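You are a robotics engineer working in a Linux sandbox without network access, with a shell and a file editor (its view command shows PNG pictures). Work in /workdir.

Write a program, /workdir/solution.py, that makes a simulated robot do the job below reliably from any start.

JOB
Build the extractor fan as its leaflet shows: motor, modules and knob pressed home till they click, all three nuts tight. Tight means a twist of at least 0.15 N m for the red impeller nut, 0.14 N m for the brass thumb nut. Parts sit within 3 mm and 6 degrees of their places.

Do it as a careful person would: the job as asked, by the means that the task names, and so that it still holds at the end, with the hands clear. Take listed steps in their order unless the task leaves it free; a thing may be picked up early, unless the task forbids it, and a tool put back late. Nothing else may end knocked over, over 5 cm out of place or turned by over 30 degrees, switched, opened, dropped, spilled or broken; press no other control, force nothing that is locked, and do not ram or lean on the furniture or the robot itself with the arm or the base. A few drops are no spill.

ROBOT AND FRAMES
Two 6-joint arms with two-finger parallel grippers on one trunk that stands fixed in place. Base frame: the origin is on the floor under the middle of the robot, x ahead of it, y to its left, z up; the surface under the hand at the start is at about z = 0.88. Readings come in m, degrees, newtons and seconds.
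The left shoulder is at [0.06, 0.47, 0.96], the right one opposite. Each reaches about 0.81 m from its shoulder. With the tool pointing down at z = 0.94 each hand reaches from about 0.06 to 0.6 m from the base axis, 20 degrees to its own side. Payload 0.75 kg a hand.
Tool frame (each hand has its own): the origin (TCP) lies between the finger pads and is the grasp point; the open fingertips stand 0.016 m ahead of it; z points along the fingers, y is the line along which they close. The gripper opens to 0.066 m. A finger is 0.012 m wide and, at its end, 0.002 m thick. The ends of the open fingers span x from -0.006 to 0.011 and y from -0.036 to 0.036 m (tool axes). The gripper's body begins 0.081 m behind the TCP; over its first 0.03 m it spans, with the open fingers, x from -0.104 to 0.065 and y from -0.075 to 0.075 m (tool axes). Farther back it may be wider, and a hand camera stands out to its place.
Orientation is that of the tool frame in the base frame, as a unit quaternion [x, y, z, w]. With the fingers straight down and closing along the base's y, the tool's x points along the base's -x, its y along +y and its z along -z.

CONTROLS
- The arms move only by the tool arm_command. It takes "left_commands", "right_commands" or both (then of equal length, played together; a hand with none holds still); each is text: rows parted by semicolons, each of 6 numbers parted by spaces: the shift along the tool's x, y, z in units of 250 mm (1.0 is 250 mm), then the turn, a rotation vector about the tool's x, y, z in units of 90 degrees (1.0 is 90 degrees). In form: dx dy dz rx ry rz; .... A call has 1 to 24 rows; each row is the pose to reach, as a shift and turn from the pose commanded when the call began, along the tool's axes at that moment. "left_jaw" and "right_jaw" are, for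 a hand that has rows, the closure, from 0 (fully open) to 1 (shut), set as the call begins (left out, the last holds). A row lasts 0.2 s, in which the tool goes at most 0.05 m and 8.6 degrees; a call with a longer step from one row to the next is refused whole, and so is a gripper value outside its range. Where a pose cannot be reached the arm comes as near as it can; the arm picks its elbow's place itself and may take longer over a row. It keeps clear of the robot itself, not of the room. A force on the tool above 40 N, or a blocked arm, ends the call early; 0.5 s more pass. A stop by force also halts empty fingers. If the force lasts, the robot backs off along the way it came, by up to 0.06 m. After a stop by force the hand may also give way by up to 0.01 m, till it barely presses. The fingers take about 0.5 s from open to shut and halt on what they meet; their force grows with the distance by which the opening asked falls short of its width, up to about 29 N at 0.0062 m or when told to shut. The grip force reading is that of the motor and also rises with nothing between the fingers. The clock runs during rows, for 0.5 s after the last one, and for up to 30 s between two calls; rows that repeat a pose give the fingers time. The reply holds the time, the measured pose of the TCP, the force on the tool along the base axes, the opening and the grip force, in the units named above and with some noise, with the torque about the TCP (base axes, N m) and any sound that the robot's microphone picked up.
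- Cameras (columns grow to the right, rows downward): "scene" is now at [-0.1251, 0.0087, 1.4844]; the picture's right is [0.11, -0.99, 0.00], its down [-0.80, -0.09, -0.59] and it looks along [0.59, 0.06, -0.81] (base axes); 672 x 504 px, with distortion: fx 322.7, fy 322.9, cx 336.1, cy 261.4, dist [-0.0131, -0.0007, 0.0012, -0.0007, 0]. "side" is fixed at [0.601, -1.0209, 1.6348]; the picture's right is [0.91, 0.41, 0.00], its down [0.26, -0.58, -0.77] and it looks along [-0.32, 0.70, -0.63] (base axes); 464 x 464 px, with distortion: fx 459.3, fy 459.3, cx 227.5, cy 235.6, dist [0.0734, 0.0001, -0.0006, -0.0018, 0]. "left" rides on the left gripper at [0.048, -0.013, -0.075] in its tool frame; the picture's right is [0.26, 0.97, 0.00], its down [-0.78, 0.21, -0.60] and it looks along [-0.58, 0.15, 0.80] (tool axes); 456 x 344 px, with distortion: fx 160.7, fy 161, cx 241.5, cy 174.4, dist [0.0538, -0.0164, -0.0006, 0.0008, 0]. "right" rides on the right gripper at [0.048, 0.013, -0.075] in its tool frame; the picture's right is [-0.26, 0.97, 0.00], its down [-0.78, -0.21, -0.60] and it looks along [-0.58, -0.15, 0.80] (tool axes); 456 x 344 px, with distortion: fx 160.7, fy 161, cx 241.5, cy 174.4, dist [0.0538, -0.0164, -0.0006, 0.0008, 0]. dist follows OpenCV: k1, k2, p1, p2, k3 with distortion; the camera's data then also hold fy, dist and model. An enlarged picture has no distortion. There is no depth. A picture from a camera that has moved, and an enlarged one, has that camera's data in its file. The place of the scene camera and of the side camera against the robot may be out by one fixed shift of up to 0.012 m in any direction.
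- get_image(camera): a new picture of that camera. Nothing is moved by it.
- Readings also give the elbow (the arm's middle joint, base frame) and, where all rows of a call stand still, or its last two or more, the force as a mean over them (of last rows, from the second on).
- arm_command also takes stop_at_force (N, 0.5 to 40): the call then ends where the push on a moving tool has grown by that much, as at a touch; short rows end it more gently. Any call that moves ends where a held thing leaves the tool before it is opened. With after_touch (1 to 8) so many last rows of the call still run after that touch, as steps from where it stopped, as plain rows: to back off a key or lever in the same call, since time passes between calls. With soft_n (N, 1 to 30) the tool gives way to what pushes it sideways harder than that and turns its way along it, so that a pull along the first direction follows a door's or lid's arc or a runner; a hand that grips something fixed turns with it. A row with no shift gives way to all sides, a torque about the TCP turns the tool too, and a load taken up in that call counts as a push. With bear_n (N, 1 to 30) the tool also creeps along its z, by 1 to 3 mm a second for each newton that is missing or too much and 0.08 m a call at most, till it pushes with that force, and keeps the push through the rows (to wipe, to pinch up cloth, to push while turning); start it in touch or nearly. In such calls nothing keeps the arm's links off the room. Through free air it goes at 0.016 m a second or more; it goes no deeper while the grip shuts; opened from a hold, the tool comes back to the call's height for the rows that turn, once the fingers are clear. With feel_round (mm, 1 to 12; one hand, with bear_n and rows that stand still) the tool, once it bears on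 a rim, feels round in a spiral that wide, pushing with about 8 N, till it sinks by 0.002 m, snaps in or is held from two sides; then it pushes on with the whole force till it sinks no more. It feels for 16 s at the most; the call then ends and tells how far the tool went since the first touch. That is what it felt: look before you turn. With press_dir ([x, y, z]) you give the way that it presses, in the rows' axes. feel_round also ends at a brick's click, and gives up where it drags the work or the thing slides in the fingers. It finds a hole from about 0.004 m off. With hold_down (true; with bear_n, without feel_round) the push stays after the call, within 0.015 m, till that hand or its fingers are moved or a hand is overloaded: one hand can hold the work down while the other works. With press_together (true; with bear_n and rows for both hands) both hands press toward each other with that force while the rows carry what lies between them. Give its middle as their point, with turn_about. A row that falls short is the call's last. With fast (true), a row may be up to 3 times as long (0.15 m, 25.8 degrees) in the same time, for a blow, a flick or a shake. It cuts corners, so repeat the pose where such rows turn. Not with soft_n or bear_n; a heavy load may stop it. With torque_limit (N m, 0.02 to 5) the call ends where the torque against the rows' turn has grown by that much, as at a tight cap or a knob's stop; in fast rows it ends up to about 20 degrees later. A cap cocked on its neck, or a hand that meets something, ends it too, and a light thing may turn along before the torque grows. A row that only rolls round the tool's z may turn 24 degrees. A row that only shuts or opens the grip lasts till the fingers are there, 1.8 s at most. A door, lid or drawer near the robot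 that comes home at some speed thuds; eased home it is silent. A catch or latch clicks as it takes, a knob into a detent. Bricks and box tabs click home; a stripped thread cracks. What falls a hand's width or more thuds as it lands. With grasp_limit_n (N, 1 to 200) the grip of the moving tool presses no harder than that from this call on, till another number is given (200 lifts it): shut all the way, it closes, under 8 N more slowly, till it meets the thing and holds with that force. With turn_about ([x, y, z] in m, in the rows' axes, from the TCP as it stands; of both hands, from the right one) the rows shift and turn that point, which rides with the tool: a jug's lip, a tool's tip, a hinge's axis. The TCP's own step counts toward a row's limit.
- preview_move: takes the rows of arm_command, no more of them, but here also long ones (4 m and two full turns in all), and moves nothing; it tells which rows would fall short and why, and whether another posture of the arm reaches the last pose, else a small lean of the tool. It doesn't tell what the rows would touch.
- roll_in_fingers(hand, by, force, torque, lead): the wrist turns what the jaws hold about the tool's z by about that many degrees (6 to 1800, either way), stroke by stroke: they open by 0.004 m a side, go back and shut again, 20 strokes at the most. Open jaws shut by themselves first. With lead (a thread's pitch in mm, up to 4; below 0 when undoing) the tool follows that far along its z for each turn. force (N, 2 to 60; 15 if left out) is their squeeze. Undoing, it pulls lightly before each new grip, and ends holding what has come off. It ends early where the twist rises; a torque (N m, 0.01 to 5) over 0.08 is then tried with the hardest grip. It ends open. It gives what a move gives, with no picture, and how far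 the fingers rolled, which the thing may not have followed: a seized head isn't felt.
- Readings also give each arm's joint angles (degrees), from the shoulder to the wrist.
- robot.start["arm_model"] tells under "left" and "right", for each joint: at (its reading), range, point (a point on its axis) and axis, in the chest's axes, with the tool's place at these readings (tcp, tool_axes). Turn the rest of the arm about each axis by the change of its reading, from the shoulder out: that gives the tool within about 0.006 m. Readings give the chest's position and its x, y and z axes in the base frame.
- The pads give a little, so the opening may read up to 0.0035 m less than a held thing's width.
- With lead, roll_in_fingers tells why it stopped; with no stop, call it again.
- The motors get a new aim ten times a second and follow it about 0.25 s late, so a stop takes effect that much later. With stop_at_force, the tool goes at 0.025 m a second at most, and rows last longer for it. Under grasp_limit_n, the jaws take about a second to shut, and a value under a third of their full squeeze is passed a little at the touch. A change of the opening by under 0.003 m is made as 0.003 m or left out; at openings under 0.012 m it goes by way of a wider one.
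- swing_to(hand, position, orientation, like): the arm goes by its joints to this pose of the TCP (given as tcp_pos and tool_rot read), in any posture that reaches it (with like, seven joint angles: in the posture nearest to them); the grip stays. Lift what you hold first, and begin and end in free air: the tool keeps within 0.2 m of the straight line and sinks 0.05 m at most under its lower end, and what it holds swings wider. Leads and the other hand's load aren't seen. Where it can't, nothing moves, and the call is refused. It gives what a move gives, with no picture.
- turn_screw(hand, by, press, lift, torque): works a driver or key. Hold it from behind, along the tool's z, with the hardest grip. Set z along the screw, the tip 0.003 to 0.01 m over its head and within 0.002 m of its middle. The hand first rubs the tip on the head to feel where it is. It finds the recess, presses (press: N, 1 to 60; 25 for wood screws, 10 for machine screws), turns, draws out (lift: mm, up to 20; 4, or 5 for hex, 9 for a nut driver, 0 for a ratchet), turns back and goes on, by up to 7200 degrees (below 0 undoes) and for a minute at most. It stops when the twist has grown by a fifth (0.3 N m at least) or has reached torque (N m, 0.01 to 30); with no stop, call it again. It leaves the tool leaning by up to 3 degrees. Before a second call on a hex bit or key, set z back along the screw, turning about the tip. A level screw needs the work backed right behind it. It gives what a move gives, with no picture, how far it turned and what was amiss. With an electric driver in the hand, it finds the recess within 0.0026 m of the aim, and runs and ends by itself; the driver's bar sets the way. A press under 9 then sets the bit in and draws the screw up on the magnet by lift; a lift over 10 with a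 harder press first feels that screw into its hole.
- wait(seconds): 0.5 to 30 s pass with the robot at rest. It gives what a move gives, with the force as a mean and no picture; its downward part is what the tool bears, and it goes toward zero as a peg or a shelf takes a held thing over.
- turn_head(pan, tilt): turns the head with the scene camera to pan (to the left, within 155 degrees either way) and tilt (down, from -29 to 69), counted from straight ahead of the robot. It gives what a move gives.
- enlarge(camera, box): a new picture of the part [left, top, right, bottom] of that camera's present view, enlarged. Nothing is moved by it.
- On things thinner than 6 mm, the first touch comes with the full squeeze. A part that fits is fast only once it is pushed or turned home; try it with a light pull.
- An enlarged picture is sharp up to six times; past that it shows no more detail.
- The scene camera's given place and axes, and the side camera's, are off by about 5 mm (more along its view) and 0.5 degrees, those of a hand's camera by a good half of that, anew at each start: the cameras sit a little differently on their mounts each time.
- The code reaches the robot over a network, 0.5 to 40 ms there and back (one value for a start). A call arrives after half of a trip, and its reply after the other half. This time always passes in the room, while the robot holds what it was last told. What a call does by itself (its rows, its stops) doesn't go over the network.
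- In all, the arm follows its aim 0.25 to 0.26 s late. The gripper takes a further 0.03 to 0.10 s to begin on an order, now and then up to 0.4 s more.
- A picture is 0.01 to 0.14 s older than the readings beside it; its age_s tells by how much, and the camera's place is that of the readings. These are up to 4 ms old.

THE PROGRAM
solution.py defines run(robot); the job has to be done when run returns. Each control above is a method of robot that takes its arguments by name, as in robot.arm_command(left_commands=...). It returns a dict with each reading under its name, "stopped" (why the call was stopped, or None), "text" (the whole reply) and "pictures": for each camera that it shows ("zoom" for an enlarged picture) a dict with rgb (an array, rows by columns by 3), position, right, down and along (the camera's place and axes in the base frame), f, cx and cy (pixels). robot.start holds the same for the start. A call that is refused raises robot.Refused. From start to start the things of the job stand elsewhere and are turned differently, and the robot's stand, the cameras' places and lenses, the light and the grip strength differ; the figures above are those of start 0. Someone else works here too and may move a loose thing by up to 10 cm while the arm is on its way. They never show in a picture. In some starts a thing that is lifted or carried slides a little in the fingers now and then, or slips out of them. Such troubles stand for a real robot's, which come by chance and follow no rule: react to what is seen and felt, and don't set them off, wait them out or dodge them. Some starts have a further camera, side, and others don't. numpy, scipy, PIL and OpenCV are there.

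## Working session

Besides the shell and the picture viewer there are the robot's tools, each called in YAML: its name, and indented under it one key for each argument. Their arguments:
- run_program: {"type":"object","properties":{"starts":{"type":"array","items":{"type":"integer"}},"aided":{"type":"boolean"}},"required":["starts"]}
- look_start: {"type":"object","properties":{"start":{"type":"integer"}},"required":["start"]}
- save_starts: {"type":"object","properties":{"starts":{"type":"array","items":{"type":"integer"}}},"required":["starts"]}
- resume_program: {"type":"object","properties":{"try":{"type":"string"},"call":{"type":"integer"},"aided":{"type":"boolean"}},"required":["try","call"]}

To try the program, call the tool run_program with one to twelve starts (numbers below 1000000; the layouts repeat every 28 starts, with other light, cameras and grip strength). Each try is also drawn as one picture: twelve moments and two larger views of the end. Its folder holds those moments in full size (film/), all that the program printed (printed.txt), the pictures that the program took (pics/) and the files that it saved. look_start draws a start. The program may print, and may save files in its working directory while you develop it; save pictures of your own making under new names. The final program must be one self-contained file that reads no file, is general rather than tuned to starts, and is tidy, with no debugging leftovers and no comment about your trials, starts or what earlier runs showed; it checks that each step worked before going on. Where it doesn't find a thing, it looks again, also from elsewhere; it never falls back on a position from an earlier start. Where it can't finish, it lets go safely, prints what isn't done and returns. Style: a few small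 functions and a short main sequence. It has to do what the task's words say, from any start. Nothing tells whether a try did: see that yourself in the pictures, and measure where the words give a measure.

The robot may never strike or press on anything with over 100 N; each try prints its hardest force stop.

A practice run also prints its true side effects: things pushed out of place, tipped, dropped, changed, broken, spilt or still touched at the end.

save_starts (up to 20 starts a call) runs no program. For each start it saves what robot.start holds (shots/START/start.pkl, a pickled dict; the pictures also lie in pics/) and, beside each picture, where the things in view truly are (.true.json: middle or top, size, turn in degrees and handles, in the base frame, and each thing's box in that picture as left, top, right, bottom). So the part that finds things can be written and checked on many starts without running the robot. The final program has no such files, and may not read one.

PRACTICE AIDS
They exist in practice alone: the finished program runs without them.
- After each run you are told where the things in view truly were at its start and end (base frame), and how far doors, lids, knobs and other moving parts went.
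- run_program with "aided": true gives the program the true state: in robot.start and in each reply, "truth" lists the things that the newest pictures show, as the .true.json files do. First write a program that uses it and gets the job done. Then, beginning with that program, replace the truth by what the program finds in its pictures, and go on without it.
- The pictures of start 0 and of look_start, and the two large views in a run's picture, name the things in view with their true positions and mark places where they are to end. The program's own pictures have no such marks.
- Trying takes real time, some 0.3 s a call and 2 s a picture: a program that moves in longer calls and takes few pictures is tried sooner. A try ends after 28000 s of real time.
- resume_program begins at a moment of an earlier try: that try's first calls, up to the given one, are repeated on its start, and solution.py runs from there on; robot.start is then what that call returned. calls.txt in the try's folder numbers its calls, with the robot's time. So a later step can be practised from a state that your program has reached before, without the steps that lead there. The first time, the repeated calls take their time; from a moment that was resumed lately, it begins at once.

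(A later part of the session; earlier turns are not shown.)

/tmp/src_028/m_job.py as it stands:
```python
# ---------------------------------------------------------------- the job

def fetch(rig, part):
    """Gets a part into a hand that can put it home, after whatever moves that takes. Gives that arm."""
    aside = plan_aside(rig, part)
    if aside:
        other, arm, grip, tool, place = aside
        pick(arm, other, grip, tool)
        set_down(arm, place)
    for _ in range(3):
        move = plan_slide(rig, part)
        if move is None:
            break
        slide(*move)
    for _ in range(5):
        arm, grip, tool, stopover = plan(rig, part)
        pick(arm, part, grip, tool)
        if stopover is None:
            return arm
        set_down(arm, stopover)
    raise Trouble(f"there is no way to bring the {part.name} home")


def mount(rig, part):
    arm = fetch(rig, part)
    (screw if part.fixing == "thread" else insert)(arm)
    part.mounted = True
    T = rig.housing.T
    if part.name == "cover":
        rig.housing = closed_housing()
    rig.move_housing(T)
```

```bash
cd /workdir && sed -n 128,195p src/c_parts.py; cat src/e_kin.py src/f_arm.py src/g_rig.py
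```

```text
        return apply(self.T, self.shape.corners)

    def stances(self):
        """The ways in which it may be turned: upright, and if it is small, propped on an edge or lying."""
        spins = range(0, 51, 13) if self.name == "impeller" else [0] if self.round else range(0, 360 // len(self.spins), 10)
        if self.radius < 0.02:
            tilts = ((32, 360, 36), (62, 360, 45), (90, 180, 20))
        elif self.radius < 0.03:
            tilts = ((35, 360, 45), (68, 360, 24), (90, 180, 15))
        else:
            tilts = ((20, 360, 60), (90, 360, 15), (112, 360, 24)) * (self.fixing == "click")
        return [rot(Z * spin) for spin in spins] + [rot(Z * a) @ rot(X * tilt) @ rot(Z * spin) for tilt, end, step in tilts
                                                    for a in range(0, end, step) for spin in (0, 90)[:2 - self.round]]

    def resting(self, turn, point):
        """The pose in which the part, turned so, rests on the level of a point with its middle above it."""
        corners = (self.shape.corners - self.middle) @ turn.T
        return pose(turn, point - turn @ self.middle - Z * corners[:, 2].min())

    def unspun(self, T):
        """The same pose, with a round part turned about its axis so that its y is level."""
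        up = T[2, :3]
        return T @ pose(rot(Z * heading(up))) if self.round and up[2] < 0.995 else T

    def aligned(self, T, like):
        """The same pose, with the part turned about its axis to be most like another pose."""
        if self.round:
            return pose(rot(swing(like[:3, 2], T[:3, 2])) @ like[:3, :3], T[:3, 3])
        return max(T @ self.spins, key=lambda spun: spun[:3, 0] @ like[:3, 0])

    def sits_in(self, housing, T):
        """Whether that pose is the part's place in the housing; a nut may still be up on its thread."""
        off = inv(housing.T @ self.home) @ self.aligned(T, housing.T @ self.home)
        return norm(off[:2, 3]) < 4 * MM and norm(rotvec(off)) < 9 and off[2, 3] < 3.5 * MM + self.depth * (self.fixing == "thread")


class Grip:
    """A pose of the tool in a part's frame: the pads lie on a point, and the tool leans from the part's axis."""

    DEPTH = 11

    def __init__(self, point, direction, width, lean, pad=PAD_MIDDLE, roll=0):
        self.point, self.width, self.lean = np.array(point) * MM, width * MM, abs(roll) or lean
        self.opening, self.ajar = self.width + 16 * MM, self.width + 7 * MM
        turn = rot(Z * direction) @ rot(X * roll) @ rot(Y * lean) @ DOWN
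        self.T = pose(turn, self.point - turn @ [pad, 0, self.DEPTH + 2 * bool(roll)] * MM)

    def at(self, T):
        """This grip as it really came out."""
        grip = copy(self)
        grip.T = T
        return grip


SLIGHT, STEEP, FROM_BEHIND = (0, 12, 24, 34), (40, 46, 54), (70, 90, 110, 128)


def leaning(point, direction, width, leans=SLIGHT):
    return [Grip(point, direction, width, lean) for lean in sorted({*leans, *(-lean for lean in leans)})]


def side_grips(widths, high, middle, low, length=None):
    """Grips for a part that may stand, lie or be upside down; widths go round it in quarter turns."""
    grips, long = [], high - middle > 5
    for k, width in enumerate(widths):
        grips += leaning((0, 0, high), 90 * k, width, SLIGHT + STEEP)
        grips += leaning((0, 0, middle), 90 * k, width, (SLIGHT + STEEP) * long + FROM_BEHIND)
        grips += leaning((0, 0, low), 90 * k, width, (78, 90, 102) * long + (134, 146))
# ---------------------------------------------------------------- arm kinematics

TOOL_AXES = np.array([[0.0, 0, 1], [0, 1, 0], [-1, 0, 0]])


class Chain:
    """The six joints of an arm: waist, shoulder, elbow, forearm roll, wrist pitch and wrist roll."""

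    LOW = np.array([-170, -80, 32, -120, 14, -168])
    HIGH = np.array([170, 62, 160, 120, 122, 168])

    def __init__(self, model, chest):
        points = np.array(model["point"]) + chest
        self.shoulder = points[1]
        self.upper = norm(points[3] - points[1])
        self.fore = norm(points[5] - points[3])
        self.hand = norm(np.array(model["tcp"]) + chest - points[5])
        self.crook = 90 - np.degrees(np.arcsin((points[3] - points[1])[2] / self.upper)) - model["at"][1]

    def frames(self, q):
        """A point on each joint's axis, the axes, and the pose of the tool."""
        links = (0 * X, self.upper * rot(self.crook * Y) @ Z, self.fore * X, 0 * X, self.hand * X, 0 * X)
        turn, at, points, axes = np.eye(3), self.shoulder, [], []
        for axis, value, link in zip((Z, Y, Y, X, Y, X), q - [0, 0, 90, 0, 0, 0], links):
            points.append(at)
            axes.append(turn @ axis)
            turn = turn @ rot(axis * value)
            at = at + turn @ link
        return np.array(points), np.array(axes), pose(turn @ TOOL_AXES, at)

    def tool(self, q):
        return self.frames(q)[2]

    def jacobian(self, q, point=None):
        """Degrees of turn and metres of travel at the point, for a degree of each joint."""
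        points, axes, T = self.frames(q)
        point = T[:3, 3] if point is None else point
        return np.hstack([axes, np.radians(np.cross(axes, point - points))]).T

    def joints(self, T):
        """The joint angles for one pose or a stack of poses; out of reach, the arm is stretched."""
        w = T[..., :3, 3] - self.hand * T[..., :3, 2] - self.shoulder
        waist, span = np.arctan2(w[..., 1], w[..., 0]), norm(w, axis=-1)
        rise = np.arcsin(w[..., 2] / span)
        a, b = self.upper, self.fore
        upper = rise + np.arccos(np.clip((a * a + span ** 2 - b * b) / (2 * a * span), -1, 1))
        fore = rise - np.arccos(np.clip((b * b + span ** 2 - a * a) / (2 * b * span), -1, 1))
        c, s, cf, sf = np.cos(waist), np.sin(waist), np.cos(fore), np.sin(fore)
        back = np.stack([c * cf, s * cf, sf, -s, c, 0 * c, -c * sf, -s * sf, cf], -1).reshape(*c.shape, 3, 3)
        m = back @ T[..., :3, :3] @ TOOL_AXES.T
        q = np.degrees(np.stack([
            waist, np.pi / 2 - upper, upper - fore, np.arctan2(m[..., 1, 0], -m[..., 2, 0]),
            np.arccos(m[..., 0, 0].clip(-1, 1)), np.arctan2(m[..., 0, 1], m[..., 0, 2])], -1))
        return q + np.array([0, -1, 1, 0, 0, 0]) * self.crook

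    def margin(self, T):
        """Degrees by which the joints stay inside their useful range."""
        q = self.joints(T)
        return np.minimum(q - self.LOW, self.HIGH - q).min(-1)

    def reaching(self, T):
        """The pose, leaned towards the shoulder as far as it takes to get there."""
        axis = toward(heading(T[:3, 3] - self.shoulder) - 90)
        poses = np.array([turn_about(T[:3, 3], axis * lean) @ T for lean in range(0, 50, 2)])
        q = self.joints(poses)
        return poses[np.argmax((q[:, 2] > self.LOW[2] - 4) & (q[:, 4] < self.HIGH[4]))]


# ---------------------------------------------------------------- the arms

class Arm:
    """One arm. Its poses are true ones: the motors' readings with the joints' offsets added."""

    SOFTNESS = np.array([0.28, 0.38, 0.25, 0.7, 0.65, 2.0])  # degrees for each N m

    def __init__(self, rig, side):
        self.rig, self.side = rig, side
        self.chain = Chain(rig.reply["arm_model"][side], np.array(rig.reply["chest position"]))
        self.given_mount = inv(self.read) @ View(rig.reply["pictures"][side]).given
        self.mount = self.given_mount
        self.offsets, self.calibrated = np.zeros(6), False
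        self.trim = np.zeros(6)
        self.aim, self.trust = self.read, 1
        self.held, self.grip, self.taken_from = None, None, None

    def reading(self, name):
        return np.array(self.rig.reply[f"{self.side}_{name}"])

    @property
    def read(self):
        return pose(Rotation.from_quat(self.reading("tool_rot")).as_matrix(), self.reading("tcp_pos"))

    @property
    def q(self):
        return self.chain.joints(self.read) + self.offsets

    @property
    def T(self):
        return self.chain.tool(self.q)

    @property
    def load(self):
        """The pose of the held part in the tool's frame."""
        return inv(self.grip.T)

    @property
    def gap(self):
        return float(self.reading("finger_gap"))

    def track_aim(self, known):
        """The commanded pose is not reported, but shows in the motors' torque."""
        points, axes, _ = self.chain.frames(self.q)
        torque = np.r_[(axes[:3] * np.cross(points[4] - points[:3], self.reading("wrist_force"))).sum(1),
                       axes[3:] @ self.reading("moment")]
        self.trust = min(self.trust + 1, 8) if known else 1
        self.aim = between(self.aim, self.chain.tool(self.q - self.offsets - self.SOFTNESS * torque), 1 / self.trust)

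    def command(self, aims, gap=None, **options):
        """Sends one call whose rows are these commanded poses; tells whether it ran to its end."""
        steps = [inv(self.aim) @ T for T in aims]
        rows = [" ".join(f"{v:.5f}" for v in [*(D[:3, 3] / 0.25), *(rotvec(D) / 90)]) for D in steps]
        options[f"{self.side}_commands"] = ";".join(rows)
        if gap is not None:
            options[f"{self.side}_jaw"] = float(np.clip(1 - gap / WIDEST, 0, 1))
        reply = self.rig.call("arm_command", **options)
        ended = not reply["stopped"] and "out of reach" not in reply["text"]
        self.aim = aims[-1]
        self.track_aim(ended and not options.keys() & {"bear_n", "soft_n"})
        return ended

    def stay(self, rows, gap=None, **options):
        return self.command([self.aim] * rows, gap, **options)

    def slack(self):
        """Degrees by which the aim of a joint must lead it, either way, to overcome its friction."""
        load = norm(self.chain.frames(self.q)[0][4, :2] - self.chain.shoulder[:2])
        return np.array([[-0.07, -0.3 - 2.2 * load, -0.3, -0.06, -0.2, -0.05], [0.07, 0.35 + load, 0.25, 0.06, 0.2, 0.05]])

    def follow(self, path, pace=1.0, rest=1, learn=0.0, **options):
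        """Goes through a list of joint angles; with learn, that share of the error is made up for from then on."""
        if path[-1][4] < 6:
            raise Trouble(f"the {self.side} wrist can't bend that way")
        at, slack = self.q, self.slack()
        aims = [self.chain.joints(self.aim) + self.offsets]
        lead = np.clip(aims[0] - at - self.trim, *slack * 0.6)
        for q in path:
            moving = abs(q - at) > 0.08
            lead = np.where(moving, np.where(q > at, slack[1], slack[0]), lead)
            at = np.where(moving, q, at)
            aims.append(q + lead + self.trim)
        rows = [self.chain.tool(q - self.offsets) for q in self.paced(aims, pace)]
        rows += rows[-1:] * rest
        for chunk in np.array_split(rows, (len(rows) - 1) // 24 + 1):
            if not self.command(chunk, **options):
                return False
        self.trim = self.trim + learn * np.clip(path[-1] - self.q, -1, 1)
        return True

    def paced(self, aims, pace):
        """Evenly spaced rows along a path of joint aims."""
        fine = np.vstack([np.linspace(a, b, int(abs(b - a).max() / 2) + 2)[1:] for a, b in zip(aims, aims[1:])])
        fine = np.vstack([aims[0], fine])
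        poses = [self.chain.tool(q) for q in fine]
        steps = [max(norm(B[:3, 3] - A[:3, 3]) / 0.038, norm(rotvec(inv(A) @ B)) / 7.2) for A, B in zip(poses, poses[1:])]
        clock = np.r_[0, np.cumsum(steps)] / pace
        times = np.linspace(0, clock[-1], int(clock[-1]) + 2)[1:]
        return list(np.column_stack([np.interp(times, clock, column) for column in fine.T]))

    def straight(self, T):
        """Joint angles along the straight way to a pose."""
        start = self.T
        n = int(max(norm(T[:3, 3] - start[:3, 3]) / (6 * MM), norm(rotvec(inv(start) @ T)) / 4)) + 1
        return [self.chain.joints(between(start, T, (k + 1) / n)) for k in range(n)]

    def line(self, T, pace=0.35, **options):
        return self.follow(self.straight(T), pace, **options)

    def bear(self, force):
        """Leans straight down with about that force; the shoulder is left ready to follow what gives way."""
        points, axes, T = self.chain.frames(self.q)
        lead = self.SOFTNESS * (axes * np.cross(T[:3, 3] - points, -force * Z)).sum(1)
        lead[1] += self.slack()[1, 1]
        goal = self.chain.tool(self.q + lead - self.offsets)
        self.command([between(self.aim, goal, share) for share in (*np.linspace(0, 1, 3 + int(force / 8))[1:], 1)])

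    def glide(self, point, by):
        """Takes the load off and moves a point sideways, while friction holds the shoulder and so the height."""
        weights = np.array([0.1, 0.1, 1, 1 / MM, 1 / MM, 1 / MM])
        jacobian = self.chain.jacobian(self.q, point) * [1, 0, 1, 1, 1, 1] * weights[:, None]
        step = np.linalg.solve(jacobian.T @ jacobian + 0.05 * np.eye(6), jacobian.T @ (np.r_[0, 0, 0, by] * weights))
        step += self.slack()[1] * np.clip(step / 0.3, -1, 1)
        start = self.q - self.offsets + [0, 0.15, 0, 0, 0, 0]
        aims = [self.chain.tool(start + step * share) for share in (0, 0, 0.25, 0.5, 0.75, 1)]
        self.command([between(self.aim, aims[0], 0.5), *aims])

    def miss(self, T, point, height=0.5):
        """Millimetres by which a point of the tool's frame is off its place in a pose; the turn counts a little."""
        off = (apply(self.T, point) - apply(T, point)) / MM
        return norm([*off[:2], height * off[2], 0.5 * norm(rotvec(inv(self.T) @ T))])

    def settle(self, T, back, within, point=FINGERTIP * MM * Z, height=0.5, tries=4):
        """Comes to a pose, and anew from a step back, till it is met well enough."""
        for k in range(tries):
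            if k:
                self.line(shift(back) @ T, rest=0)
            self.line(T, 0.15, learn=0.5)
            if self.miss(T, point, height) < within:
                break

    def view(self, points=None):
        """A picture of the hand's camera; with points, an enlarged one that takes them in."""
        picture = self.rig.picture(self.side, self.blank(), points)
        view = View(picture, screens=[(finger_shape(self.gap), np.eye(4))])
        view.q, view.tint = self.chain.joints(view.given @ inv(self.given_mount)), self.blank().tint
        return self.placed(view)

    def placed(self, view):
        view.tool = self.chain.tool(view.q + self.offsets)
        view.camera = view.tool @ self.mount
        view.screens = [(view.screens[0][0], view.tool)]
        return view

    def blank(self):
        """The camera where it is now, for telling where things would show."""
        view = self.rig.lenses[self.side]
        view.camera = self.T @ self.mount
        return view


# ---------------------------------------------------------------- the robot and what it knows of itself

class Trouble(Exception):
    """A step went wrong."""


class Rig:
    """The robot, with one running estimate of its joints' offsets, its head's error and the housing's place."""

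    def __init__(self, robot):
        self.robot, self.reply = robot, robot.start
        self.lenses = {name: View(picture) for name, picture in robot.start["pictures"].items()}
        self.arms = [Arm(self, "left"), Arm(self, "right")]
        self.housing, self.parts = open_housing(), fan_parts()
        self.cover = next(part for part in self.parts if part.name == "cover")
        self.board = None
        self.clicks = 0
        joints = [0.8, 1.0, 1.0, 1.8, 1.5, 2.0]
        self.doubt = np.diag([*joints, *joints, 0.5, 0.5, 0.5, 8 * MM, 8 * MM, 8 * MM, 0, 0, 0])

    def call(self, name, **options):
        try:
            reply = getattr(self.robot, name)(**options)
        except self.robot.Refused as refusal:
            raise Trouble(f"{name} was refused: {refusal}") from None
        sounds = " ".join(line for line in reply["text"].splitlines() if line.startswith("heard"))
        self.clicks += sounds.count("snap") - sounds.count("pop")
        if "left_tcp_pos" in reply:
            self.reply = reply
        return reply

    def picture(self, camera, lens, points=None):
        if points is None:
            return self.call("get_image", camera=camera)["pictures"][camera]
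        uv = lens.project(points)
        half = lens.size / 2 * np.clip((np.ptp(uv, axis=0) / lens.size).max() * 1.1, 0.16, 0.99)
        middle = np.clip((uv.min(0) + uv.max(0)) / 2, half, lens.size - half)
        box = [int(v) for v in (*(middle - half), *(middle + half))]
        return self.call("enlarge", camera=camera, box=box)["pictures"]["zoom"]

    def view(self, points=None):
        """A picture of the scene camera; with points, an enlarged one that takes them in."""
        lens = self.lenses["scene"]
        view = View(self.picture("scene", lens, points), lens.camera)
        view.tint = lens.tint
        return view

    def others(self, *left_out):
        """The shapes and poses of the things that may hide another."""
        for arm in self.arms:
            if arm.held:
                arm.held.T = arm.T @ arm.load
        return [(p.shape, p.T) for p in (self.housing, *self.parts) if p.T is not None and p not in left_out]

    @property
    def mounted(self):
        return [part for part in self.parts if part.mounted and part.T is not None]

    @property
    def clicks_due(self):
        return sum(part.done and part.fixing == "click" for part in self.parts)

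    def move_housing(self, T):
        for part in self.mounted:
            part.T = T @ inv(self.housing.T) @ part.T
        self.housing.T = T

    def close_housing(self):
        """From now on the cover, and all that is under it, counts as the housing."""
        for part in self.mounted:
            part.T = None
        T, self.housing = self.housing.T, closed_housing()
        self.housing.T = T

    def doubt_housing(self, turn, move):
        """The housing may have shifted by so many degrees and millimetres."""
        spread = self.doubt @ self.doubt.T + np.diag(np.r_[np.zeros(18), turn, move * MM, move * MM] ** 2)
        self.doubt = np.linalg.cholesky(spread)

    def effects(self, eye, arm=None, q=None):
        """How each unknown shifts the housing as a camera at eye sees it."""
        effects = np.zeros((6, 21))
        if arm:
            first = 6 * self.arms.index(arm)
            effects[:, first:first + 6] = -arm.chain.jacobian(q, eye)
        else:
            effects[:, 12:18] = -np.eye(6)
        effects[:, 18] = [*Z, *np.radians(np.cross(Z, eye - self.housing.T[:3, 3]))]
        effects[3:5, 19:] = np.eye(2)
        return effects

    def sight_housing(self, views, arm=None, least=0.45):
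        """Fits the housing in a camera's views and learns from it. Gives its pose as that camera sees it."""
        eye, before = views[0].eye.copy(), views[0].camera
        effects = self.effects(eye, arm, views[0].q + arm.offsets if arm else None)
        spread = np.hstack([effects @ self.doubt, leeway(0.15, 0.6) if arm else leeway(0.03, 1.0)])
        fit = register(views, self.housing.shape, self.housing.T, spread, eye, self.others(self.housing))
        if fit.score < least or fit.count < 60:
            return None
        change = self.doubt @ fit.z[:21]
        self.doubt = self.doubt @ np.linalg.cholesky(inv(fit.information)[:21, :21])
        for each, offsets in zip(self.arms, change[:12].reshape(2, 6)):
            each.offsets = each.offsets + offsets
        head = self.lenses["scene"]
        head.camera = nudged(head.camera, head.eye, change[12:18])
        self.move_housing(nudged(self.housing.T, self.housing.T[:3, 3], np.r_[0, 0, change[18:], 0]))
        for view in views:
            view.camera = arm.placed(view).camera if arm else head.camera
        self.fit = fit
        return views[0].camera @ inv(before) @ fit.T
```

```bash
cd /workdir && cat src/k_hands.py src/l_nuts.py
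```

```text
# ---------------------------------------------------------------- picking and placing

def look_at(arm, part):
    """Refines the pose of a part in front of the hand's camera."""
    view = arm.view(part.centre + (part.corners - part.centre) * (1 + 0.008 / part.radius))
    fit = register([view], part.shape, part.T, leeway(3, np.array([3, 3, 1.5])), others=arm.rig.others(part))
    arm.fit = fit
    arm.colour = colour_match(arm.rig, view, part, fit.T, arm.rig.others(part))
    if fit.score * arm.colour ** 0.2 < 0.3:
        raise Trouble(f"the {part.name} is not where it was")
    part.T = fit.T
    if check_ends(view, part, arm.rig.others(part)):
        raise Trouble(f"the {part.name} lies the other way round")


def look_in_hand(arm):
    """Refines the pose of the held part in the fingers. Gives the view."""
    part = arm.held
    others = arm.rig.others(part)
    view = arm.view(part.centre + (part.corners - part.centre) * (1 + 0.006 / part.radius))
    pads = apply(view.tool, Grip.DEPTH * MM * Z)
    snug, loose = (register([view], part.shape, view.tool @ arm.load, leeway(*np.array(spread), view.tool), pads, others)
                   for spread in (([0.3, 0.6, 0.3], [1, 0.7, 0.7]), ([3, 7, 3], [2.5, 1, 3])))
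    fit = loose if loose.score > snug.score + 0.04 else snug
    arm.fit = fit
    if fit.score < 0.35:
        raise Trouble(f"the {part.name} is not in the fingers as it was")
    arm.grip = arm.grip.at(inv(fit.T) @ view.tool)
    return view


def look_at_housing(arm, *closer):
    """The pose of the housing as the hand's camera sees it."""
    housing = arm.rig.sight_housing([arm.view(arm.rig.housing.corners), *closer], arm)
    if housing is None:
        raise Trouble("the housing is not where it was")
    return housing


def take_hold(arm, part, grip, tool):
    """Goes to a part, looks at it from near by and grips it."""
    rig, planned = arm.rig, tool @ inv(grip.T)
    park(rig, arm)
    terrain = Terrain(rig) if part is rig.housing else Terrain(rig, part)
    roomy = terrain.admits(np.array([tool, tool @ BACK]), grip.opening, CLOSE).all()
    travel(arm, tool @ BACK, gap=grip.opening if roomy else grip.ajar)
    for back in (14 * MM, 0):
        if part is not rig.housing:
            look_at(arm, part)
        tool = part.aligned(look_at_housing(arm) if part is rig.housing else part.T, planned) @ grip.T
        arm.settle(tool @ shift(-back * Z), -6 * MM * tool[:3, 2], 6 if back else 1.6)
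    arm.stay(5, 0, grasp_limit_n=200)
    if abs(arm.gap - grip.width) > 4.5 * MM or arm.gap < grip.width / 4:
        raise Trouble(f"the fingers missed the {part.name}")


def pick(arm, part, grip, tool):
    take_hold(arm, part, grip, tool)
    before = part.T if part.name == "impeller" else part.aligned(part.T, tool @ inv(grip.T))
    arm.held, arm.grip, arm.taken_from = part, grip.at(inv(before) @ arm.T), before
    arm.line(shift(15 * MM * Z) @ arm.T)
    arm.line(arm.chain.reaching(shift(20 * MM * Z) @ arm.T), 0.6)
    look_in_hand(arm)


def tool_for(arm, T, rise=0.015):
    """The best pose of the tool that puts the held part at T."""
    part, now = arm.held, arm.T @ arm.load
    if norm((now - T)[:2, 3]) < 8 * MM and angle(now[:3, 2], T[:3, 2]) < 20:
        return part.aligned(T, now) @ arm.grip.T
    terrain = Terrain(arm.rig)
    for allowance in (0, 2 * MM, 5 * MM):
        cost, tools = grip_costs(arm, part, arm.grip, shift(allowance * Z) @ T[None], terrain, rise - allowance)
        if np.isfinite(cost[0]):
            return part.aligned(T, tools[0] @ arm.load) @ arm.grip.T
    raise Trouble(f"there is no room to put the {part.name} down")


def release(arm, grip):
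    """Opens the fingers and draws them back."""
    arm.line(arm.T)
    if arm.held:
        arm.held.T, arm.held = arm.T @ arm.load, None
    arm.stay(3, grip.ajar)
    arm.line(arm.T @ BACK)


def set_down(arm, T):
    part, tool = arm.held, tool_for(arm, T)
    travel(arm, shift(15 * MM * Z) @ tool)
    with suppress(Trouble):
        look_in_hand(arm)
    tool = part.aligned(T, tool @ arm.load) @ arm.grip.T
    arm.line(shift(4 * MM * Z) @ tool)
    arm.line(shift(-2 * MM * Z) @ tool, 0.1)
    release(arm, arm.grip)
    look_at(arm, part)


def slide(arm, grip, goal):
    """Slides the housing over the board."""
    rig = arm.rig
    start = rig.housing.T
    take_hold(arm, rig.housing, grip, start @ grip.T)
    start = rig.housing.T
    hold = inv(start) @ arm.T
    arm.follow([arm.chain.joints(between(start, goal, share) @ hold) for share in np.linspace(0, 1, 30)], 0.25)
    reached = arm.T @ inv(hold)
    rig.move_housing(pose(rot(Z * heading(reached[:3, 0])), [*reached[:2, 3], BOARD]))
    rig.doubt_housing(4, 5)
    release(arm, grip)
    look_at_housing(arm)


# ---------------------------------------------------------------- fitting parts

def place_seen(arm):
    """The place of the held part in the housing, as the arm reckons."""
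    rig, part = arm.rig, arm.held
    close = look_in_hand(arm)
    if part.name != "cover":
        return look_at_housing(arm, close) @ part.home
    held = arm.T @ arm.load
    view = rig.view(np.vstack([rig.housing.corners, apply(held, part.shape.corners)]))
    view.screens = [(finger_shape(arm.gap), arm.T)]
    housing = rig.sight_housing([view], least=0.35)
    fit = register([view], part.shape, held, leeway(np.array([0.3, 0.3, 1]), np.array([2, 2, 0.5])))
    arm.fit = fit
    if housing is None or fit.score < 0.35:
        raise Trouble("the head's camera does not show the cover over the housing")
    return held @ inv(fit.T) @ housing @ part.home


def hover(arm):
    """Brings the held part to just above its place. Gives the tool's pose with the part home."""
    rig, part = arm.rig, arm.held
    tool = tool_for(arm, rig.housing.T @ part.home, part.depth + 8 * MM)
    if norm((arm.T @ arm.load - tool @ arm.load)[:2, 3]) > 10 * MM:
        travel(arm, arm.chain.reaching(shift((part.depth + 22 * MM) * Z) @ tool))
    for above, within in ((12 * MM, 3), (5 * MM, 1.3)):
        tool = part.aligned(place_seen(arm), tool @ arm.load) @ arm.grip.T
        if arm.chain.margin(tool) < -5:
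            raise Trouble(f"the {part.name} does not reach its place in this grip")
        arm.settle(shift((part.depth + above) * Z) @ tool, 6 * MM * Z, within, arm.load[:3, 3], 0.3)
    return tool


def height_above(arm, tool):
    """How far the held part is above where it would be with the tool in that pose."""
    return (arm.T @ arm.load - tool @ arm.load)[2, 3]


def dip_in(arm, tool, attempt):
    """Tilts the held part so that an edge catches at the mouth of its place, and glides it up to that catch."""
    part = arm.held
    tilt = -10 if part.name in ("impeller", "knob") else 10
    mouth = shift(part.depth * Z) @ tool @ arm.load
    ways = np.array([mouth[:3, :3] @ toward(corner) for corner in (55, 125, 235, 305)])
    tools = np.array([shift(-1.5 * MM * way) @ turn_about(mouth[:3, 3], tilt * np.cross(Z, way)) @ mouth @ arm.grip.T
                      for way in ways])
    outward = ways @ unit(mouth[:3, 3] - arm.chain.shoulder)
    cost = posture_costs(arm, tools, 5 * MM) + room_costs(Terrain(arm.rig), tools, arm.grip) + 3 * outward
    if not np.isfinite(cost).any():
        return tool
    k = np.argsort(cost)[attempt % np.isfinite(cost).sum()]
    arm.settle(shift(5 * MM * Z) @ tools[k], 5 * MM * Z, 0.9, arm.load[:3, 3], 0.2)
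    arm.line(shift(-1.5 * MM * Z) @ tools[k], 0.06)
    arm.glide((arm.T @ arm.load)[:3, 3], 5 * MM * ways[k])
    arm.line(shift((1.5 * ways[k] - 5 * Z) * MM) @ arm.T, 0.05)
    return shift([*(arm.T @ arm.load - mouth)[:2, 3], 0]) @ shift(ways[k] * MM) @ tool


def press(arm, clicks, forces=(11, 16, 20, 23, 26, 30)):
    """Leans down harder and harder till so many clicks have been heard."""
    for force in forces:
        if arm.rig.clicks < clicks:
            arm.bear(force)


def enter(arm, clicks):
    """Gets the held part into the mouth of its place. Gives the tool's pose with the part home."""
    rig, part = arm.rig, arm.held
    for attempt in range(12):
        tool = hover(arm)
        if attempt % 2 and part.radius < 0.06:
            tool = dip_in(arm, tool, attempt // 2)
        arm.line(shift((part.depth - 3.5 * MM) * Z) @ tool, 0.07)
        rig.doubt_housing(1.5, 3)
        if part.fixing:
            press(arm, clicks, (11, 16, 20))
            if rig.clicks >= clicks or height_above(arm, place_seen(arm) @ arm.grip.T) < part.depth - 3 * MM:
                return tool
        elif height_above(arm, tool) < part.depth - 0.7 * MM:
            arm.line(shift((part.depth - 7 * MM) * Z) @ tool, 0.07)
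            if height_above(arm, tool) < part.depth - 3 * MM:
                return tool
        arm.line(shift(12 * MM * Z) @ arm.T)
    raise Trouble(f"the {part.name} does not go in")


def approach(rig, part, grips):
    """Brings a hand up to a part that sits in the housing, ready for the best of some grips. Gives its arm."""
    terrain = Terrain(rig, part)
    ways = [(*grip_costs(arm, part, grip, part.T[None], terrain), arm, grip) for arm in rig.arms for grip in grips]
    cost, tools, arm, grip = min(ways, key=lambda way: way[0][0])
    if not np.isfinite(cost[0]):
        raise Trouble(f"the {part.name} is out of reach")
    park(rig, arm)
    travel(arm, tools[0] @ BACK, gap=grip.ajar)
    return arm


def press_on_top(arm, part, clicks):
    """Pushes a part down with the fingertips, which stand above it."""
    turn = arm.T[:3, :3]
    tip = min((np.array([x, 0, FINGERTIP]) * MM for x in TIP_EDGES), key=lambda point: turn[2] @ point)
    top = part.top + max(part.T[2, 3] - (arm.rig.housing.T @ part.home)[2, 3], 0)
    tool = pose(turn, apply(look_at_housing(arm) @ part.home, top * Z) - turn @ tip)
    arm.line(shift(14 * MM * Z) @ tool)
    arm.stay(4, part.straddle)
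    arm.settle(shift(5 * MM * Z) @ tool, 5 * MM * Z, 1.5, tip)
    arm.line(shift(-2 * MM * Z) @ tool, 0.1)
    press(arm, clicks)
    arm.line(shift(16 * MM * Z) @ tool)


def insert(arm):
    """Lowers the held part into its place, and presses it till it clicks if it is one that does."""
    rig, part = arm.rig, arm.held
    clicks = rig.clicks_due + (part.fixing == "click")
    tool = enter(arm, clicks)
    if part.fixing:
        press(arm, clicks)
    else:
        arm.line(shift(-MM * Z) @ tool, 0.08)
        arm.bear(5)
    arm.off = height_above(arm, tool)
    release(arm, arm.grip)
    for _ in range(2):
        if part.fixing and rig.clicks < clicks:
            press_on_top(arm, part, clicks)


# ---------------------------------------------------------------- nuts

STROKE = 150  # the wrist rolls this far either way
LIGHT_GRIP, TURNING_GRIP, FULL_GRIP = 9, 20, 200
THREAD = 7 * MM


def roll(arm, degrees, step=22, about=np.eye(4), **options):
    """Turns the tool about the z of a frame that rides with it; tells whether it got there."""
    count = int(abs(degrees) / step) + 1
    aims = [arm.aim @ about @ pose(rot(Z * degrees * (k + 1) / count)) @ inv(about) for k in range(count)]
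    return all(arm.command(aims[k:k + 24], **options) for k in range(0, count, 24))


def centre_over(arm, point):
    """Puts the tool upright on a point, without rolling it."""
    for _ in range(6):
        goal = pose(rot(swing(arm.T[:3, 2], -Z)) @ arm.T[:3, :3], point)
        if arm.miss(goal, Grip.DEPTH * MM * Z, 0.4) < 0.9:
            break
        arm.line(goal, learn=0.4)


def look_at_nut(arm, nut):
    """Finds how high on its thread the nut is."""
    rig = arm.rig
    rig.doubt_housing(4, 2)
    home = look_at_housing(arm) @ nut.home
    nut.T = shift((nut.T - home)[2, 3] * Z) @ home
    view = arm.view(nut.centre + (nut.corners - nut.centre) * 1.6)
    fit = register([view], nut.shape, nut.T, leeway(0.3, np.array([0.5, 0.5, 2])), others=rig.others(nut))
    arm.fit = fit
    if fit.score < 0.35:
        raise Trouble(f"the {nut.name} is not on its thread")
    nut.T = fit.T
    return (nut.T - home)[2, 3]


def regrip(arm, nut, force):
    """Lets go of the nut, rolls the wrist back and grips again. Gives the nut's height on its thread."""
    grip = nut.grips[0]
    arm.stay(3, grip.ajar + 3 * MM)
    centre_over(arm, apply(nut.T, grip.point) + Grip.DEPTH * MM * Z)
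    roll(arm, -STROKE - arm.q[5])
    height = look_at_nut(arm, nut)
    centre_over(arm, apply(nut.T, grip.point) + Grip.DEPTH * MM * Z)
    arm.stay(6, 0, grasp_limit_n=force)
    return height


def start_thread(arm):
    """Sets the held nut on the tip of its thread and gives it a first, gentle turn about its own axis."""
    nut, tool = arm.held, hover(arm)
    arm.line(shift((THREAD - 2 * MM) * Z) @ tool, 0.05)
    arm.stay(2, 0, grasp_limit_n=LIGHT_GRIP)
    for _ in range(2):
        arm.bear(2)
    roll(arm, max(arm.q[5] - STROKE, -120), 8, arm.load, torque_limit=0.1)
    nut.T, nut.mounted, arm.held = shift(THREAD * Z) @ tool @ arm.load, True, None


def press_by_nut(arm):
    """Lifts the loose motor a little by the nut in the fingers, and presses it home anew."""
    tool = arm.T
    arm.stay(2, 0, grasp_limit_n=FULL_GRIP)
    arm.line(shift(4 * MM * Z) @ tool, 0.1)
    arm.line(tool, 0.1)
    press(arm, arm.rig.clicks_due)
    arm.line(arm.T)


def tighten(arm, nut):
    """Twists the nut on in small steps; tells whether it got tight."""
    regrip(arm, nut, FULL_GRIP)
    arm.bear(8)
    twists, tight = [], False
    while arm.q[5] < STROKE and not tight:
        roll(arm, 8, 2.1)
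        twists.append(arm.reading("moment")[2])
        tight = twists[-1] > 0.42 or sum(twist > 0.22 for twist in twists[-8:]) >= 3
    arm.twists = twists
    arm.line(arm.T)
    return tight


def screw(arm, nut):
    """Runs a nut down its thread, stroke by stroke, and tightens it."""
    rig, stops = arm.rig, 0
    for _ in range(18):
        near = regrip(arm, nut, TURNING_GRIP) < 2 * MM
        if nut.name == "red nut" and rig.clicks < rig.clicks_due:
            press_by_nut(arm)
            continue
        arm.bear(4)
        stops = 0 if roll(arm, 2 * STROKE, 8 if near or stops else 22, torque_limit=0.09) else stops + 1
        arm.line(arm.T)
        if stops > (not near) and tighten(arm, nut):
            arm.stay(3, nut.grips[0].opening)
            if look_at_nut(arm, nut) < 3 * MM:
                return release(arm, nut.grips[0])
    raise Trouble(f"the {nut.name} does not get tight")


def reseat(rig):
    """If something was heard to pop out, presses on what is mounted till it has clicked in again."""
    for part in rig.mounted[::-1]:
        with suppress(Trouble):
            if rig.clicks < rig.clicks_due and part.name == "red nut":
                screw(approach(rig, part, part.grips[:1]), part)
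            elif rig.clicks < rig.clicks_due and part.fixing == "click":
                grips = [grip for a in (0, 90) for grip in leaning((0, 0, part.top / MM + 8), a, part.straddle / MM)]
                press_on_top(approach(rig, part, grips), part, rig.clicks_due)
    if rig.clicks < rig.clicks_due:
        raise Trouble("something has popped out and does not click in again")
```

```bash
cd /workdir && cat src/m_job.py; cat dev/shim.py; cat dev/tro.sh
```

```text
# ---------------------------------------------------------------- the job

def get_ready(rig):
    """Finds the board and the housing, calibrates both arms and finds the parts."""
    for arm in rig.arms:
        if rig.board is None:
            arm.follow([folded(arm)])
    park(rig)
    find_board(rig)
    find_housing(rig)
    for arm in rig.arms:
        if not arm.calibrated:
            calibrate(arm)
    park(rig)
    find_board(rig)
    survey(rig)
    seek(rig, rig.parts)


def make_way(rig, part):
    """Moves a neighbour aside and slides the housing, as far as the part or its place is hard to reach."""
    aside = None if part.mounted else plan_aside(rig, part)
    if aside:
        other, arm, grip, tool, place = aside
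        pick(arm, other, grip, tool)
        set_down(arm, place)
    for _ in range(3):
        move = plan_slide(rig, part)
        if move is None:
            break
        slide(*move)


def fetch(rig, part):
    """Gets a part into a hand that can put it home, if need be by way of stopovers. Gives that arm."""
    for _ in range(5):
        arm, grip, tool, stopover = plan(rig, part)
        pick(arm, part, grip, tool)
        if stopover is None:
            return arm
        set_down(arm, stopover)
    raise Trouble(f"there is no way to bring the {part.name} home")


def mount(rig, part):
    """Finds a part and brings it home, from wherever it is."""
    seek(rig, [part])
    if part.T is None:
        raise Trouble(f"the {part.name} is not to be found")
    inspect(rig, part)
    if part.mounted and not part.fixing:
        return
    make_way(rig, part)
    arm = approach(rig, part, part.grips[:1]) if part.mounted else fetch(rig, part)
    if part.fixing == "thread":
        if arm.held:
            start_thread(arm)
        return screw(arm, part)
    insert(arm)
    if not part.fixing:
        inspect(rig, part)
    if not (part.mounted or rig.clicks > rig.clicks_due):
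        raise Trouble(f"the {part.name} does not go home")


def build_on(rig, part):
    """Adds a part to the fan, once all that came before it sits fast."""
    if not (part.fixing == "click" and rig.clicks > rig.clicks_due):
        survey(rig)
        if part.name != "red nut":
            reseat(rig)
        mount(rig, part)
    part.T, part.mounted, part.done = rig.housing.T @ part.home, True, True
    if part is rig.cover:
        rig.close_housing()


def let_go(arm):
    """Frees the hand: what it holds is left where it has clicked in, or else set down on the board."""
    rig, part = arm.rig, arm.held
    if part and arm.gap < arm.grip.width / 4:
        part.T, arm.held = None, None
    elif part and rig.clicks > rig.clicks_due:
        release(arm, arm.grip)
        part.mounted = True
    elif part:
        part.T, terrain = arm.T @ arm.load, Terrain(rig)
        places = stopovers(rig, part, terrain)
        cost = grip_costs(arm, part, arm.grip, places, terrain)[0] + 5 * norm(places[:, :2, 3] - part.T[:2, 3], axis=1)
        set_down(arm, places[cost.argmin()] if np.isfinite(cost).any() else arm.taken_from)
    else:
        arm.stay(3, arm.gap + 7 * MM)


def persist(rig, step, *arguments, tries=10):
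    """Does a step; after each mishap it frees the hands and starts that step anew."""
    for left in reversed(range(tries)):
        try:
            return step(rig, *arguments)
        except Trouble as trouble:
            print(f"{trouble}; trying again" if left else trouble)
            for arm in rig.arms:
                for k in range(4):
                    with suppress(Trouble):
                        if arm.held or k == 0:
                            let_go(arm)
            if not left or any(arm.held for arm in rig.arms):
                raise


def run(robot):
    rig = Rig(robot)
    try:
        persist(rig, get_ready, tries=3)
        for part in rig.parts:
            persist(rig, build_on, part)
        persist(rig, reseat, tries=2)
        print("The fan is built.")
    except Trouble:
        print("Not done:", ", ".join(part.name for part in rig.parts if not part.done) or "a part has come loose")
    with suppress(Trouble):
        persist(rig, park, tries=3)
"""Development helpers: truth -> poses, logging, checkpoints."""
from fan import *
import fan, pickle, glob, os, sys, time
from rec import Rec
NAMES={'grey duct ring':'duct ring','fan motor':'motor','black impeller':'impeller','red impeller nut':'red nut','green humidity module':'humidity module','yellow capacitor':'capacitor','blue timer module':'timer module','fan cover':'cover','brass thumb nut':'brass nut','blue timer knob':'knob','fan housing':'housing'}
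_log=None
def log(*a):
    global _log
    if _log is None: _log=open('log.txt','a')
    print(*a,file=_log,flush=True)
def from_truth(rig,tr=None):
    tr=tr or rig.robot.start['truth']
    free=[rig.housing,*rig.parts]
    for t in tr:
        if t['name']=='fan parts board': rig.board=shift([*t['centre'][:2],BOARD])
        p=next((p for p in free if p.name==NAMES.get(t['name'])),None)
        if p:
            free.remove(p);R=rot(Z*t['yaw'])@rot(X*t['tilt']*(t['tilt']>60));p.T=pose(R,t['centre']-R@p.middle)
    rig.housing.T[2,3]=BOARD
def save(rig,tag=''):
    r=rig.robot;rig.robot=None
    pickle.dump(rig,open(f'ck_{r.n+getattr(rig,"base",0):04d}{tag}.pkl','wb'));rig.robot=r
def restore(robot,path):
    rig=pickle.load(open(path,'rb'));rig.robot=robot;rig.reply=robot.start;rig.base=int(os.path.basename(path)[3:7]);rig.__dict__.setdefault('clicks',0)
    h,ps=(closed_housing if rig.parts[7].mounted else open_housing)(),fan_parts()
    for old,new in zip([rig.housing,*rig.parts],[h,*ps]):
        old.__dict__.update({k:v for k,v in new.__dict__.items() if k not in('T','mounted','votes','done')});old.__dict__.setdefault('votes',0)
    return rig
def mm(v): return np.round(np.asarray(v)*1e3,1)
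def off(A,B):
    "B relative to A: mm, deg"
    D=inv(A)@B;return '%s mm %s deg'%(mm(D[:3,3]),rotvec(D).round(1))
_vinit=View.__init__
def _init(s,picture,*a,**k): _vinit(s,picture,*a,**k);s.src=picture
def _get(s): return {k:v for k,v in s.__dict__.items() if k not in('rgb','dx','dy','_fields')}
def _set(s,d): _vinit(s,d['src']);s.__dict__.update(d)
View.__init__,View.__getstate__,View.__setstate__=_init,_get,_set
class Replay:
    class Refused(Exception): pass
    def __init__(s,run):
        import rec
        s.d,s.log=rec.load(run);s.n=0;s.pics={n:f for n,f,*_ in rec.shots(run)}
        s.start=dict(s.log[0][3]);s.start['pictures']={c:rec.picture(f'{s.d}/pics/000_{c}.png') for c in s.start['pictures']} if os.path.exists(s.d+'/pics/000_scene.png') else {}
    def __getattr__(s,name):
        import rec
        def call(**kw):
            s.n+=1;n,nm,k,r,t=s.log[s.n];assert nm==name,(s.n,nm,name)
            r=dict(r)
            if r.get('pictures'): r['pictures']={c:rec.picture(s.pics[n]) for c in r['pictures']}
            return r
        return call
FITS=[]
def keep_fits(store=None):
    "records every register() call"
    plain=fan.register
    def register(views,shape,T,spread,pivot=None,others=(),**k):
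        args=pickle.dumps((views,shape,T,spread,pivot,list(others),k));F=plain(views,shape,T,spread,pivot,others,**k)
        FITS.append((args,F.T,F.score))
        if store: pickle.dump((args,F.T,F.score),open(store%len(FITS),'wb'))
        return F
    fan.register=register
def trace(pictures=False):
    "logs the main steps"
    def wrap_(name,after):
        f=getattr(fan,name)
        def g(*a,**k):
            rig=getattr(a[0],'rig',a[0]);pre='%s'
            try: r=f(*a,**k)
            except Trouble as e:
                if not getattr(e,'logged',0): log('#%d %.0f'%(num(rig),rig.reply['clock']),'TROUBLE',name,e,'%.2f'%a[0].fit.score if hasattr(a[0],'fit') else '')
                e.logged=1;raise
            t=after(r,*a,**k)
            if t is not None: log('#%d %.0f'%(num(rig),rig.reply['clock']),name,t)
            return r
        setattr(fan,name,g);globals()[name]=g
    wrap_('look_at',lambda r,arm,part:'%s %s %.2f c%.2f n=%d at %s up %s'%(arm.side[0],part.name,arm.fit.score,arm.colour,arm.fit.count,mm(part.centre),part.T[:3,2].round(2)))
    def lih(r,arm):
        N=inv(arm.grip.nominal);return '%.2f n=%d gap %.1f %s'%(arm.fit.score,arm.fit.count,arm.gap*1e3,off(N,arm.held.aligned(arm.load,N)))
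    wrap_('look_in_hand',lih)
    at=Grip.at
    def at2(s,T):
        g=at(s,T);g.nominal=getattr(s,'nominal',s.T);return g
    Grip.at=at2
    wrap_('height_above',lambda r,arm,tool:'%s'%mm((arm.T@arm.load-tool@arm.load)[:3,3]))
    wrap_('dip_in',lambda r,arm,tool,k:'%s'%mm((r-tool)[:2,3]))
    wrap_('plan',lambda r,rig,part,*a:r and '%s: %s lean %d h %.0f q %s stop %s'%(part.name,r[0].side,r[1].lean,r[1].point[2]*1e3,r[0].chain.joints(r[2]).round(),r[3] is not None and mm(r[3][:3,3])))
    wrap_('plan_slide',lambda r,rig,part:r and '%s: %s lean %d %s'%(part.name,r[0].side,r[1].lean,off(rig.housing.T,r[2])))
    wrap_('plan_aside',lambda r,rig,part:r and '%s: %s'%(part.name,r[0].name))
    wrap_('slide',lambda r,arm,grip,goal:off(goal,arm.rig.housing.T))
    wrap_('take_hold',lambda r,arm,part,*a:'gap %.1f'%(arm.gap*1e3))
    wrap_('place_seen',lambda r,arm:'%.2f %s'%(arm.fit.score,off(r,arm.held.aligned(arm.T@arm.load,r))))
    wrap_('enter',lambda r,arm,*a:'')
    wrap_('insert',lambda r,arm:'h %.1f clicks %d'%(arm.off*1e3,arm.rig.clicks))
    wrap_('press',lambda r,arm,f,*a:'%d %s at %s F %s clicks %d'%(f,a,mm(arm.T[:3,3]),arm.reading('wrist_force').round(),arm.rig.clicks))
    wrap_('regrip',lambda r,arm,nut,f:'h %.1f sc %.2f gap %.1f clicks %d %s'%(r*1e3,arm.fit.score,arm.gap*1e3,arm.rig.clicks,truth_of(arm.rig,nut.name+',housing')))
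    wrap_('tighten',lambda r,arm,nut:'%s %s'%(r,np.array(arm.twists)))
    def pt(rig,part):
        if part.T is None: return part.name+' none'
        ts=[t for t in rig.truth if NAMES.get(t['name'])==part.name];t=min(ts,key=lambda t:norm(t['centre']-part.centre)) if ts else None
        return '%s %s up %s v%.1f'%(part.name,mm(part.centre).astype(int),part.T[:3,2].round(2),part.votes)+(' err %s t%d'%(mm(part.centre-t['centre']).round().astype(int),t['tilt']) if t else '')
    wrap_('locate',lambda r,rig,look,views,part:'%s %s'%(r,pt(rig,part)))
    wrap_('recognise',lambda r,rig,view,part,p:log('   rec %s %.2f'%(part.name,r[0])))
    wrap_('inspect',lambda r,rig,part:'%s m%d %s'%(pt(rig,part),part.mounted,[(a.side[0],np.round(a.__dict__.pop('merits'),2)) for a in rig.arms if hasattr(a,'merits')]))
    wrap_('has_moved',lambda r,rig,part:part.name if r else None)
    wrap_('look_from_above',lambda r,rig,t,p,*a:'%s at %s q %s'%(r.side,mm(p.mean(0)).astype(int),r.q.round()))
    wrap_('let_go',lambda r,arm:None)
    def ck(r,rig,*a): save(rig);return 'DONE '+(a[0].name if a else '')+' real %.0f cpu %.0f'%(time.time()-rig.robot._t0,time.process_time())
    wrap_('get_ready',ck);wrap_('build_on',ck)
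    for n in 'reseat mount survey set_down travel look_at_housing screw start_thread press_on_top'.split(): wrap_(n,lambda r,*a,**k:None)
    old=Rig.sight_housing
    def sh(s,views,arm=None,**k):
        H=s.housing.T;T=old(s,views,arm,**k)
        log('   housing',arm and arm.side,T is not None and '%.2f n=%d %s'%(s.fit.score,s.fit.count,off(H,T)));return T
    Rig.sight_housing=sh
    st=Arm.settle
    def settle(s,T,*a,**k):
        n=s.rig.robot.n;m=mm((s.T-T)[:3,3]);st(s,T,*a,**k);log('   settle',mm((s.T-T)[:3,3]),'in',s.rig.robot.n-n)
    Arm.settle=settle
    call=Rig.call
    def rc(s,name,**k):
        r=call(s,name,**k);s.truth=r.get('truth') or getattr(s,'truth',[]);t=[l[:110] for l in r['text'].splitlines() if l.startswith(('heard','stopped')) or 'out of reach' in l]
        if t: log('#%d'%num(s),'  >',t)
        return r
    Rig.call=rc
def num(rig): return rig.robot.n+getattr(rig,'base',0)
def orient(rig,part):
    "lying or tilted parts: pose from a scene zoom near the true place"
    c=part.centre;v=rig.view(c+np.array([[1,1,1],[-1,-1,-1],[1,-1,0],[-1,1,0]])*part.radius*1.3)
    hyp=[rot(Z*a)@rot(X*t) for a in range(0,360,20) for t in((90,) if part.lying else(0,35))]
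    F=max((register([v],part.shape,pose(R,c-R@part.middle),leeway(8,np.array([4,4,1.5])),others=rig.others(part),keep=1) for R in hyp),key=lambda f:f.score)
    part.T=F.T;check_ends(v,part,rig.others(part));log('orient',part.name,'%.2f'%F.score,part.T[:3,2].round(2),'votes %.2f'%part.votes)
def begin(robot):
    robot=Rec(robot);rig=Rig(robot);from_truth(rig);trace()
    for a in rig.arms: park(a)
    tr=robot.get_image(camera='scene')['truth']
    tr=tr+[t for t in robot.start['truth'] if 'centre' in t and not any(norm(np.subtract(t['centre'],u['centre']))<.004 for u in tr if 'centre' in u)]
    from_truth(rig,tr)
    rig.doubt_housing(2,10);rig.sight_housing([rig.view(rig.housing.corners)])
    for a in rig.arms: calibrate(a);park(a)
    for t in tr:
        for p in rig.parts:
            if p.T is not None and t['name'] in NAMES and norm(p.centre-t['centre'])<1e-3 and t['tilt']>15:
                p.lying=t['tilt']>60;orient(rig,p)
    save(rig);return rig
def note(rig,tag=''):
    r=rig.reply;log('  >',tag,'#%d'%(rig.robot.n+getattr(rig,'base',0)),[l for l in r['text'].splitlines() if not l.startswith(('left_','right_','chest','head','clock','left joints','right joints','stops so far'))])
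def truth_of(rig,name):
    r=rig.reply;return ' '.join('%s%s y%d t%d'%(n[:5],mm(t['centre']).astype(int),t['yaw'],t['tilt']) for n in name.split(',') for t in r.get('truth',[]) if NAMES.get(t['name'])==n)
def run_views(run,ck):
    "{call: placed View} for the hand pictures of a run, with the calibration of a checkpoint"
    import rec
    rig=pickle.load(open(glob.glob(f'/workdir/runs/{ck}')[0],'rb'));out={}
    for n,f,last,r,kw in rec.shots(glob.glob(f'/workdir/runs/{run}*')[0]):
        if kw['camera'] in('left','right'):
            def make(f=f,last=last,kw=kw):
                arm=rig.arms[kw['camera']=='right'];v=View(rec.picture(f),screens=[(finger_shape(last[arm.side+'_finger_gap']),np.eye(4))])
                v.q=arm.chain.joints(v.given@inv(arm.given_mount));return arm.placed(v)
            out[n]=make
    return rig,out

def whole(robot,ck=None,tries=4):
    "the whole job with logs; from a checkpoint if one is given"
    fan.persist.__kwdefaults__["tries"]=tries
    robot=Rec(robot);trace();fan.print=lambda *a:(log('PRINT',*a),0 if 'again' in str(a[0]) else print(*a))
    if ck:
        rig=restore(robot,glob.glob('/workdir/runs/'+ck)[0]);fan.Rig=lambda r:rig;fan.get_ready=lambda rig:None
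        b=fan.build_on;fan.build_on=lambda rig,part:part.done or b(rig,part)
    try: fan.run(robot)
    except Exception:
        import traceback;log(traceback.format_exc());print('CRASH',traceback.format_exc()[-150:])
# tro.sh RUN : troubles and odd events of each start
for d in /workdir/runs/$1_*; do echo "== ${d##*_} $(grep DONE $d/log.txt | tail -1 | cut -c1-60)"; grep -E "TROUBLE|  >|Traceback|has_moved" $d/log.txt | grep -v "torque grew" | grep -v "\['heard: snap'\]" | sed 's/; the commanded pose.*//' | cut -c1-130; done
```

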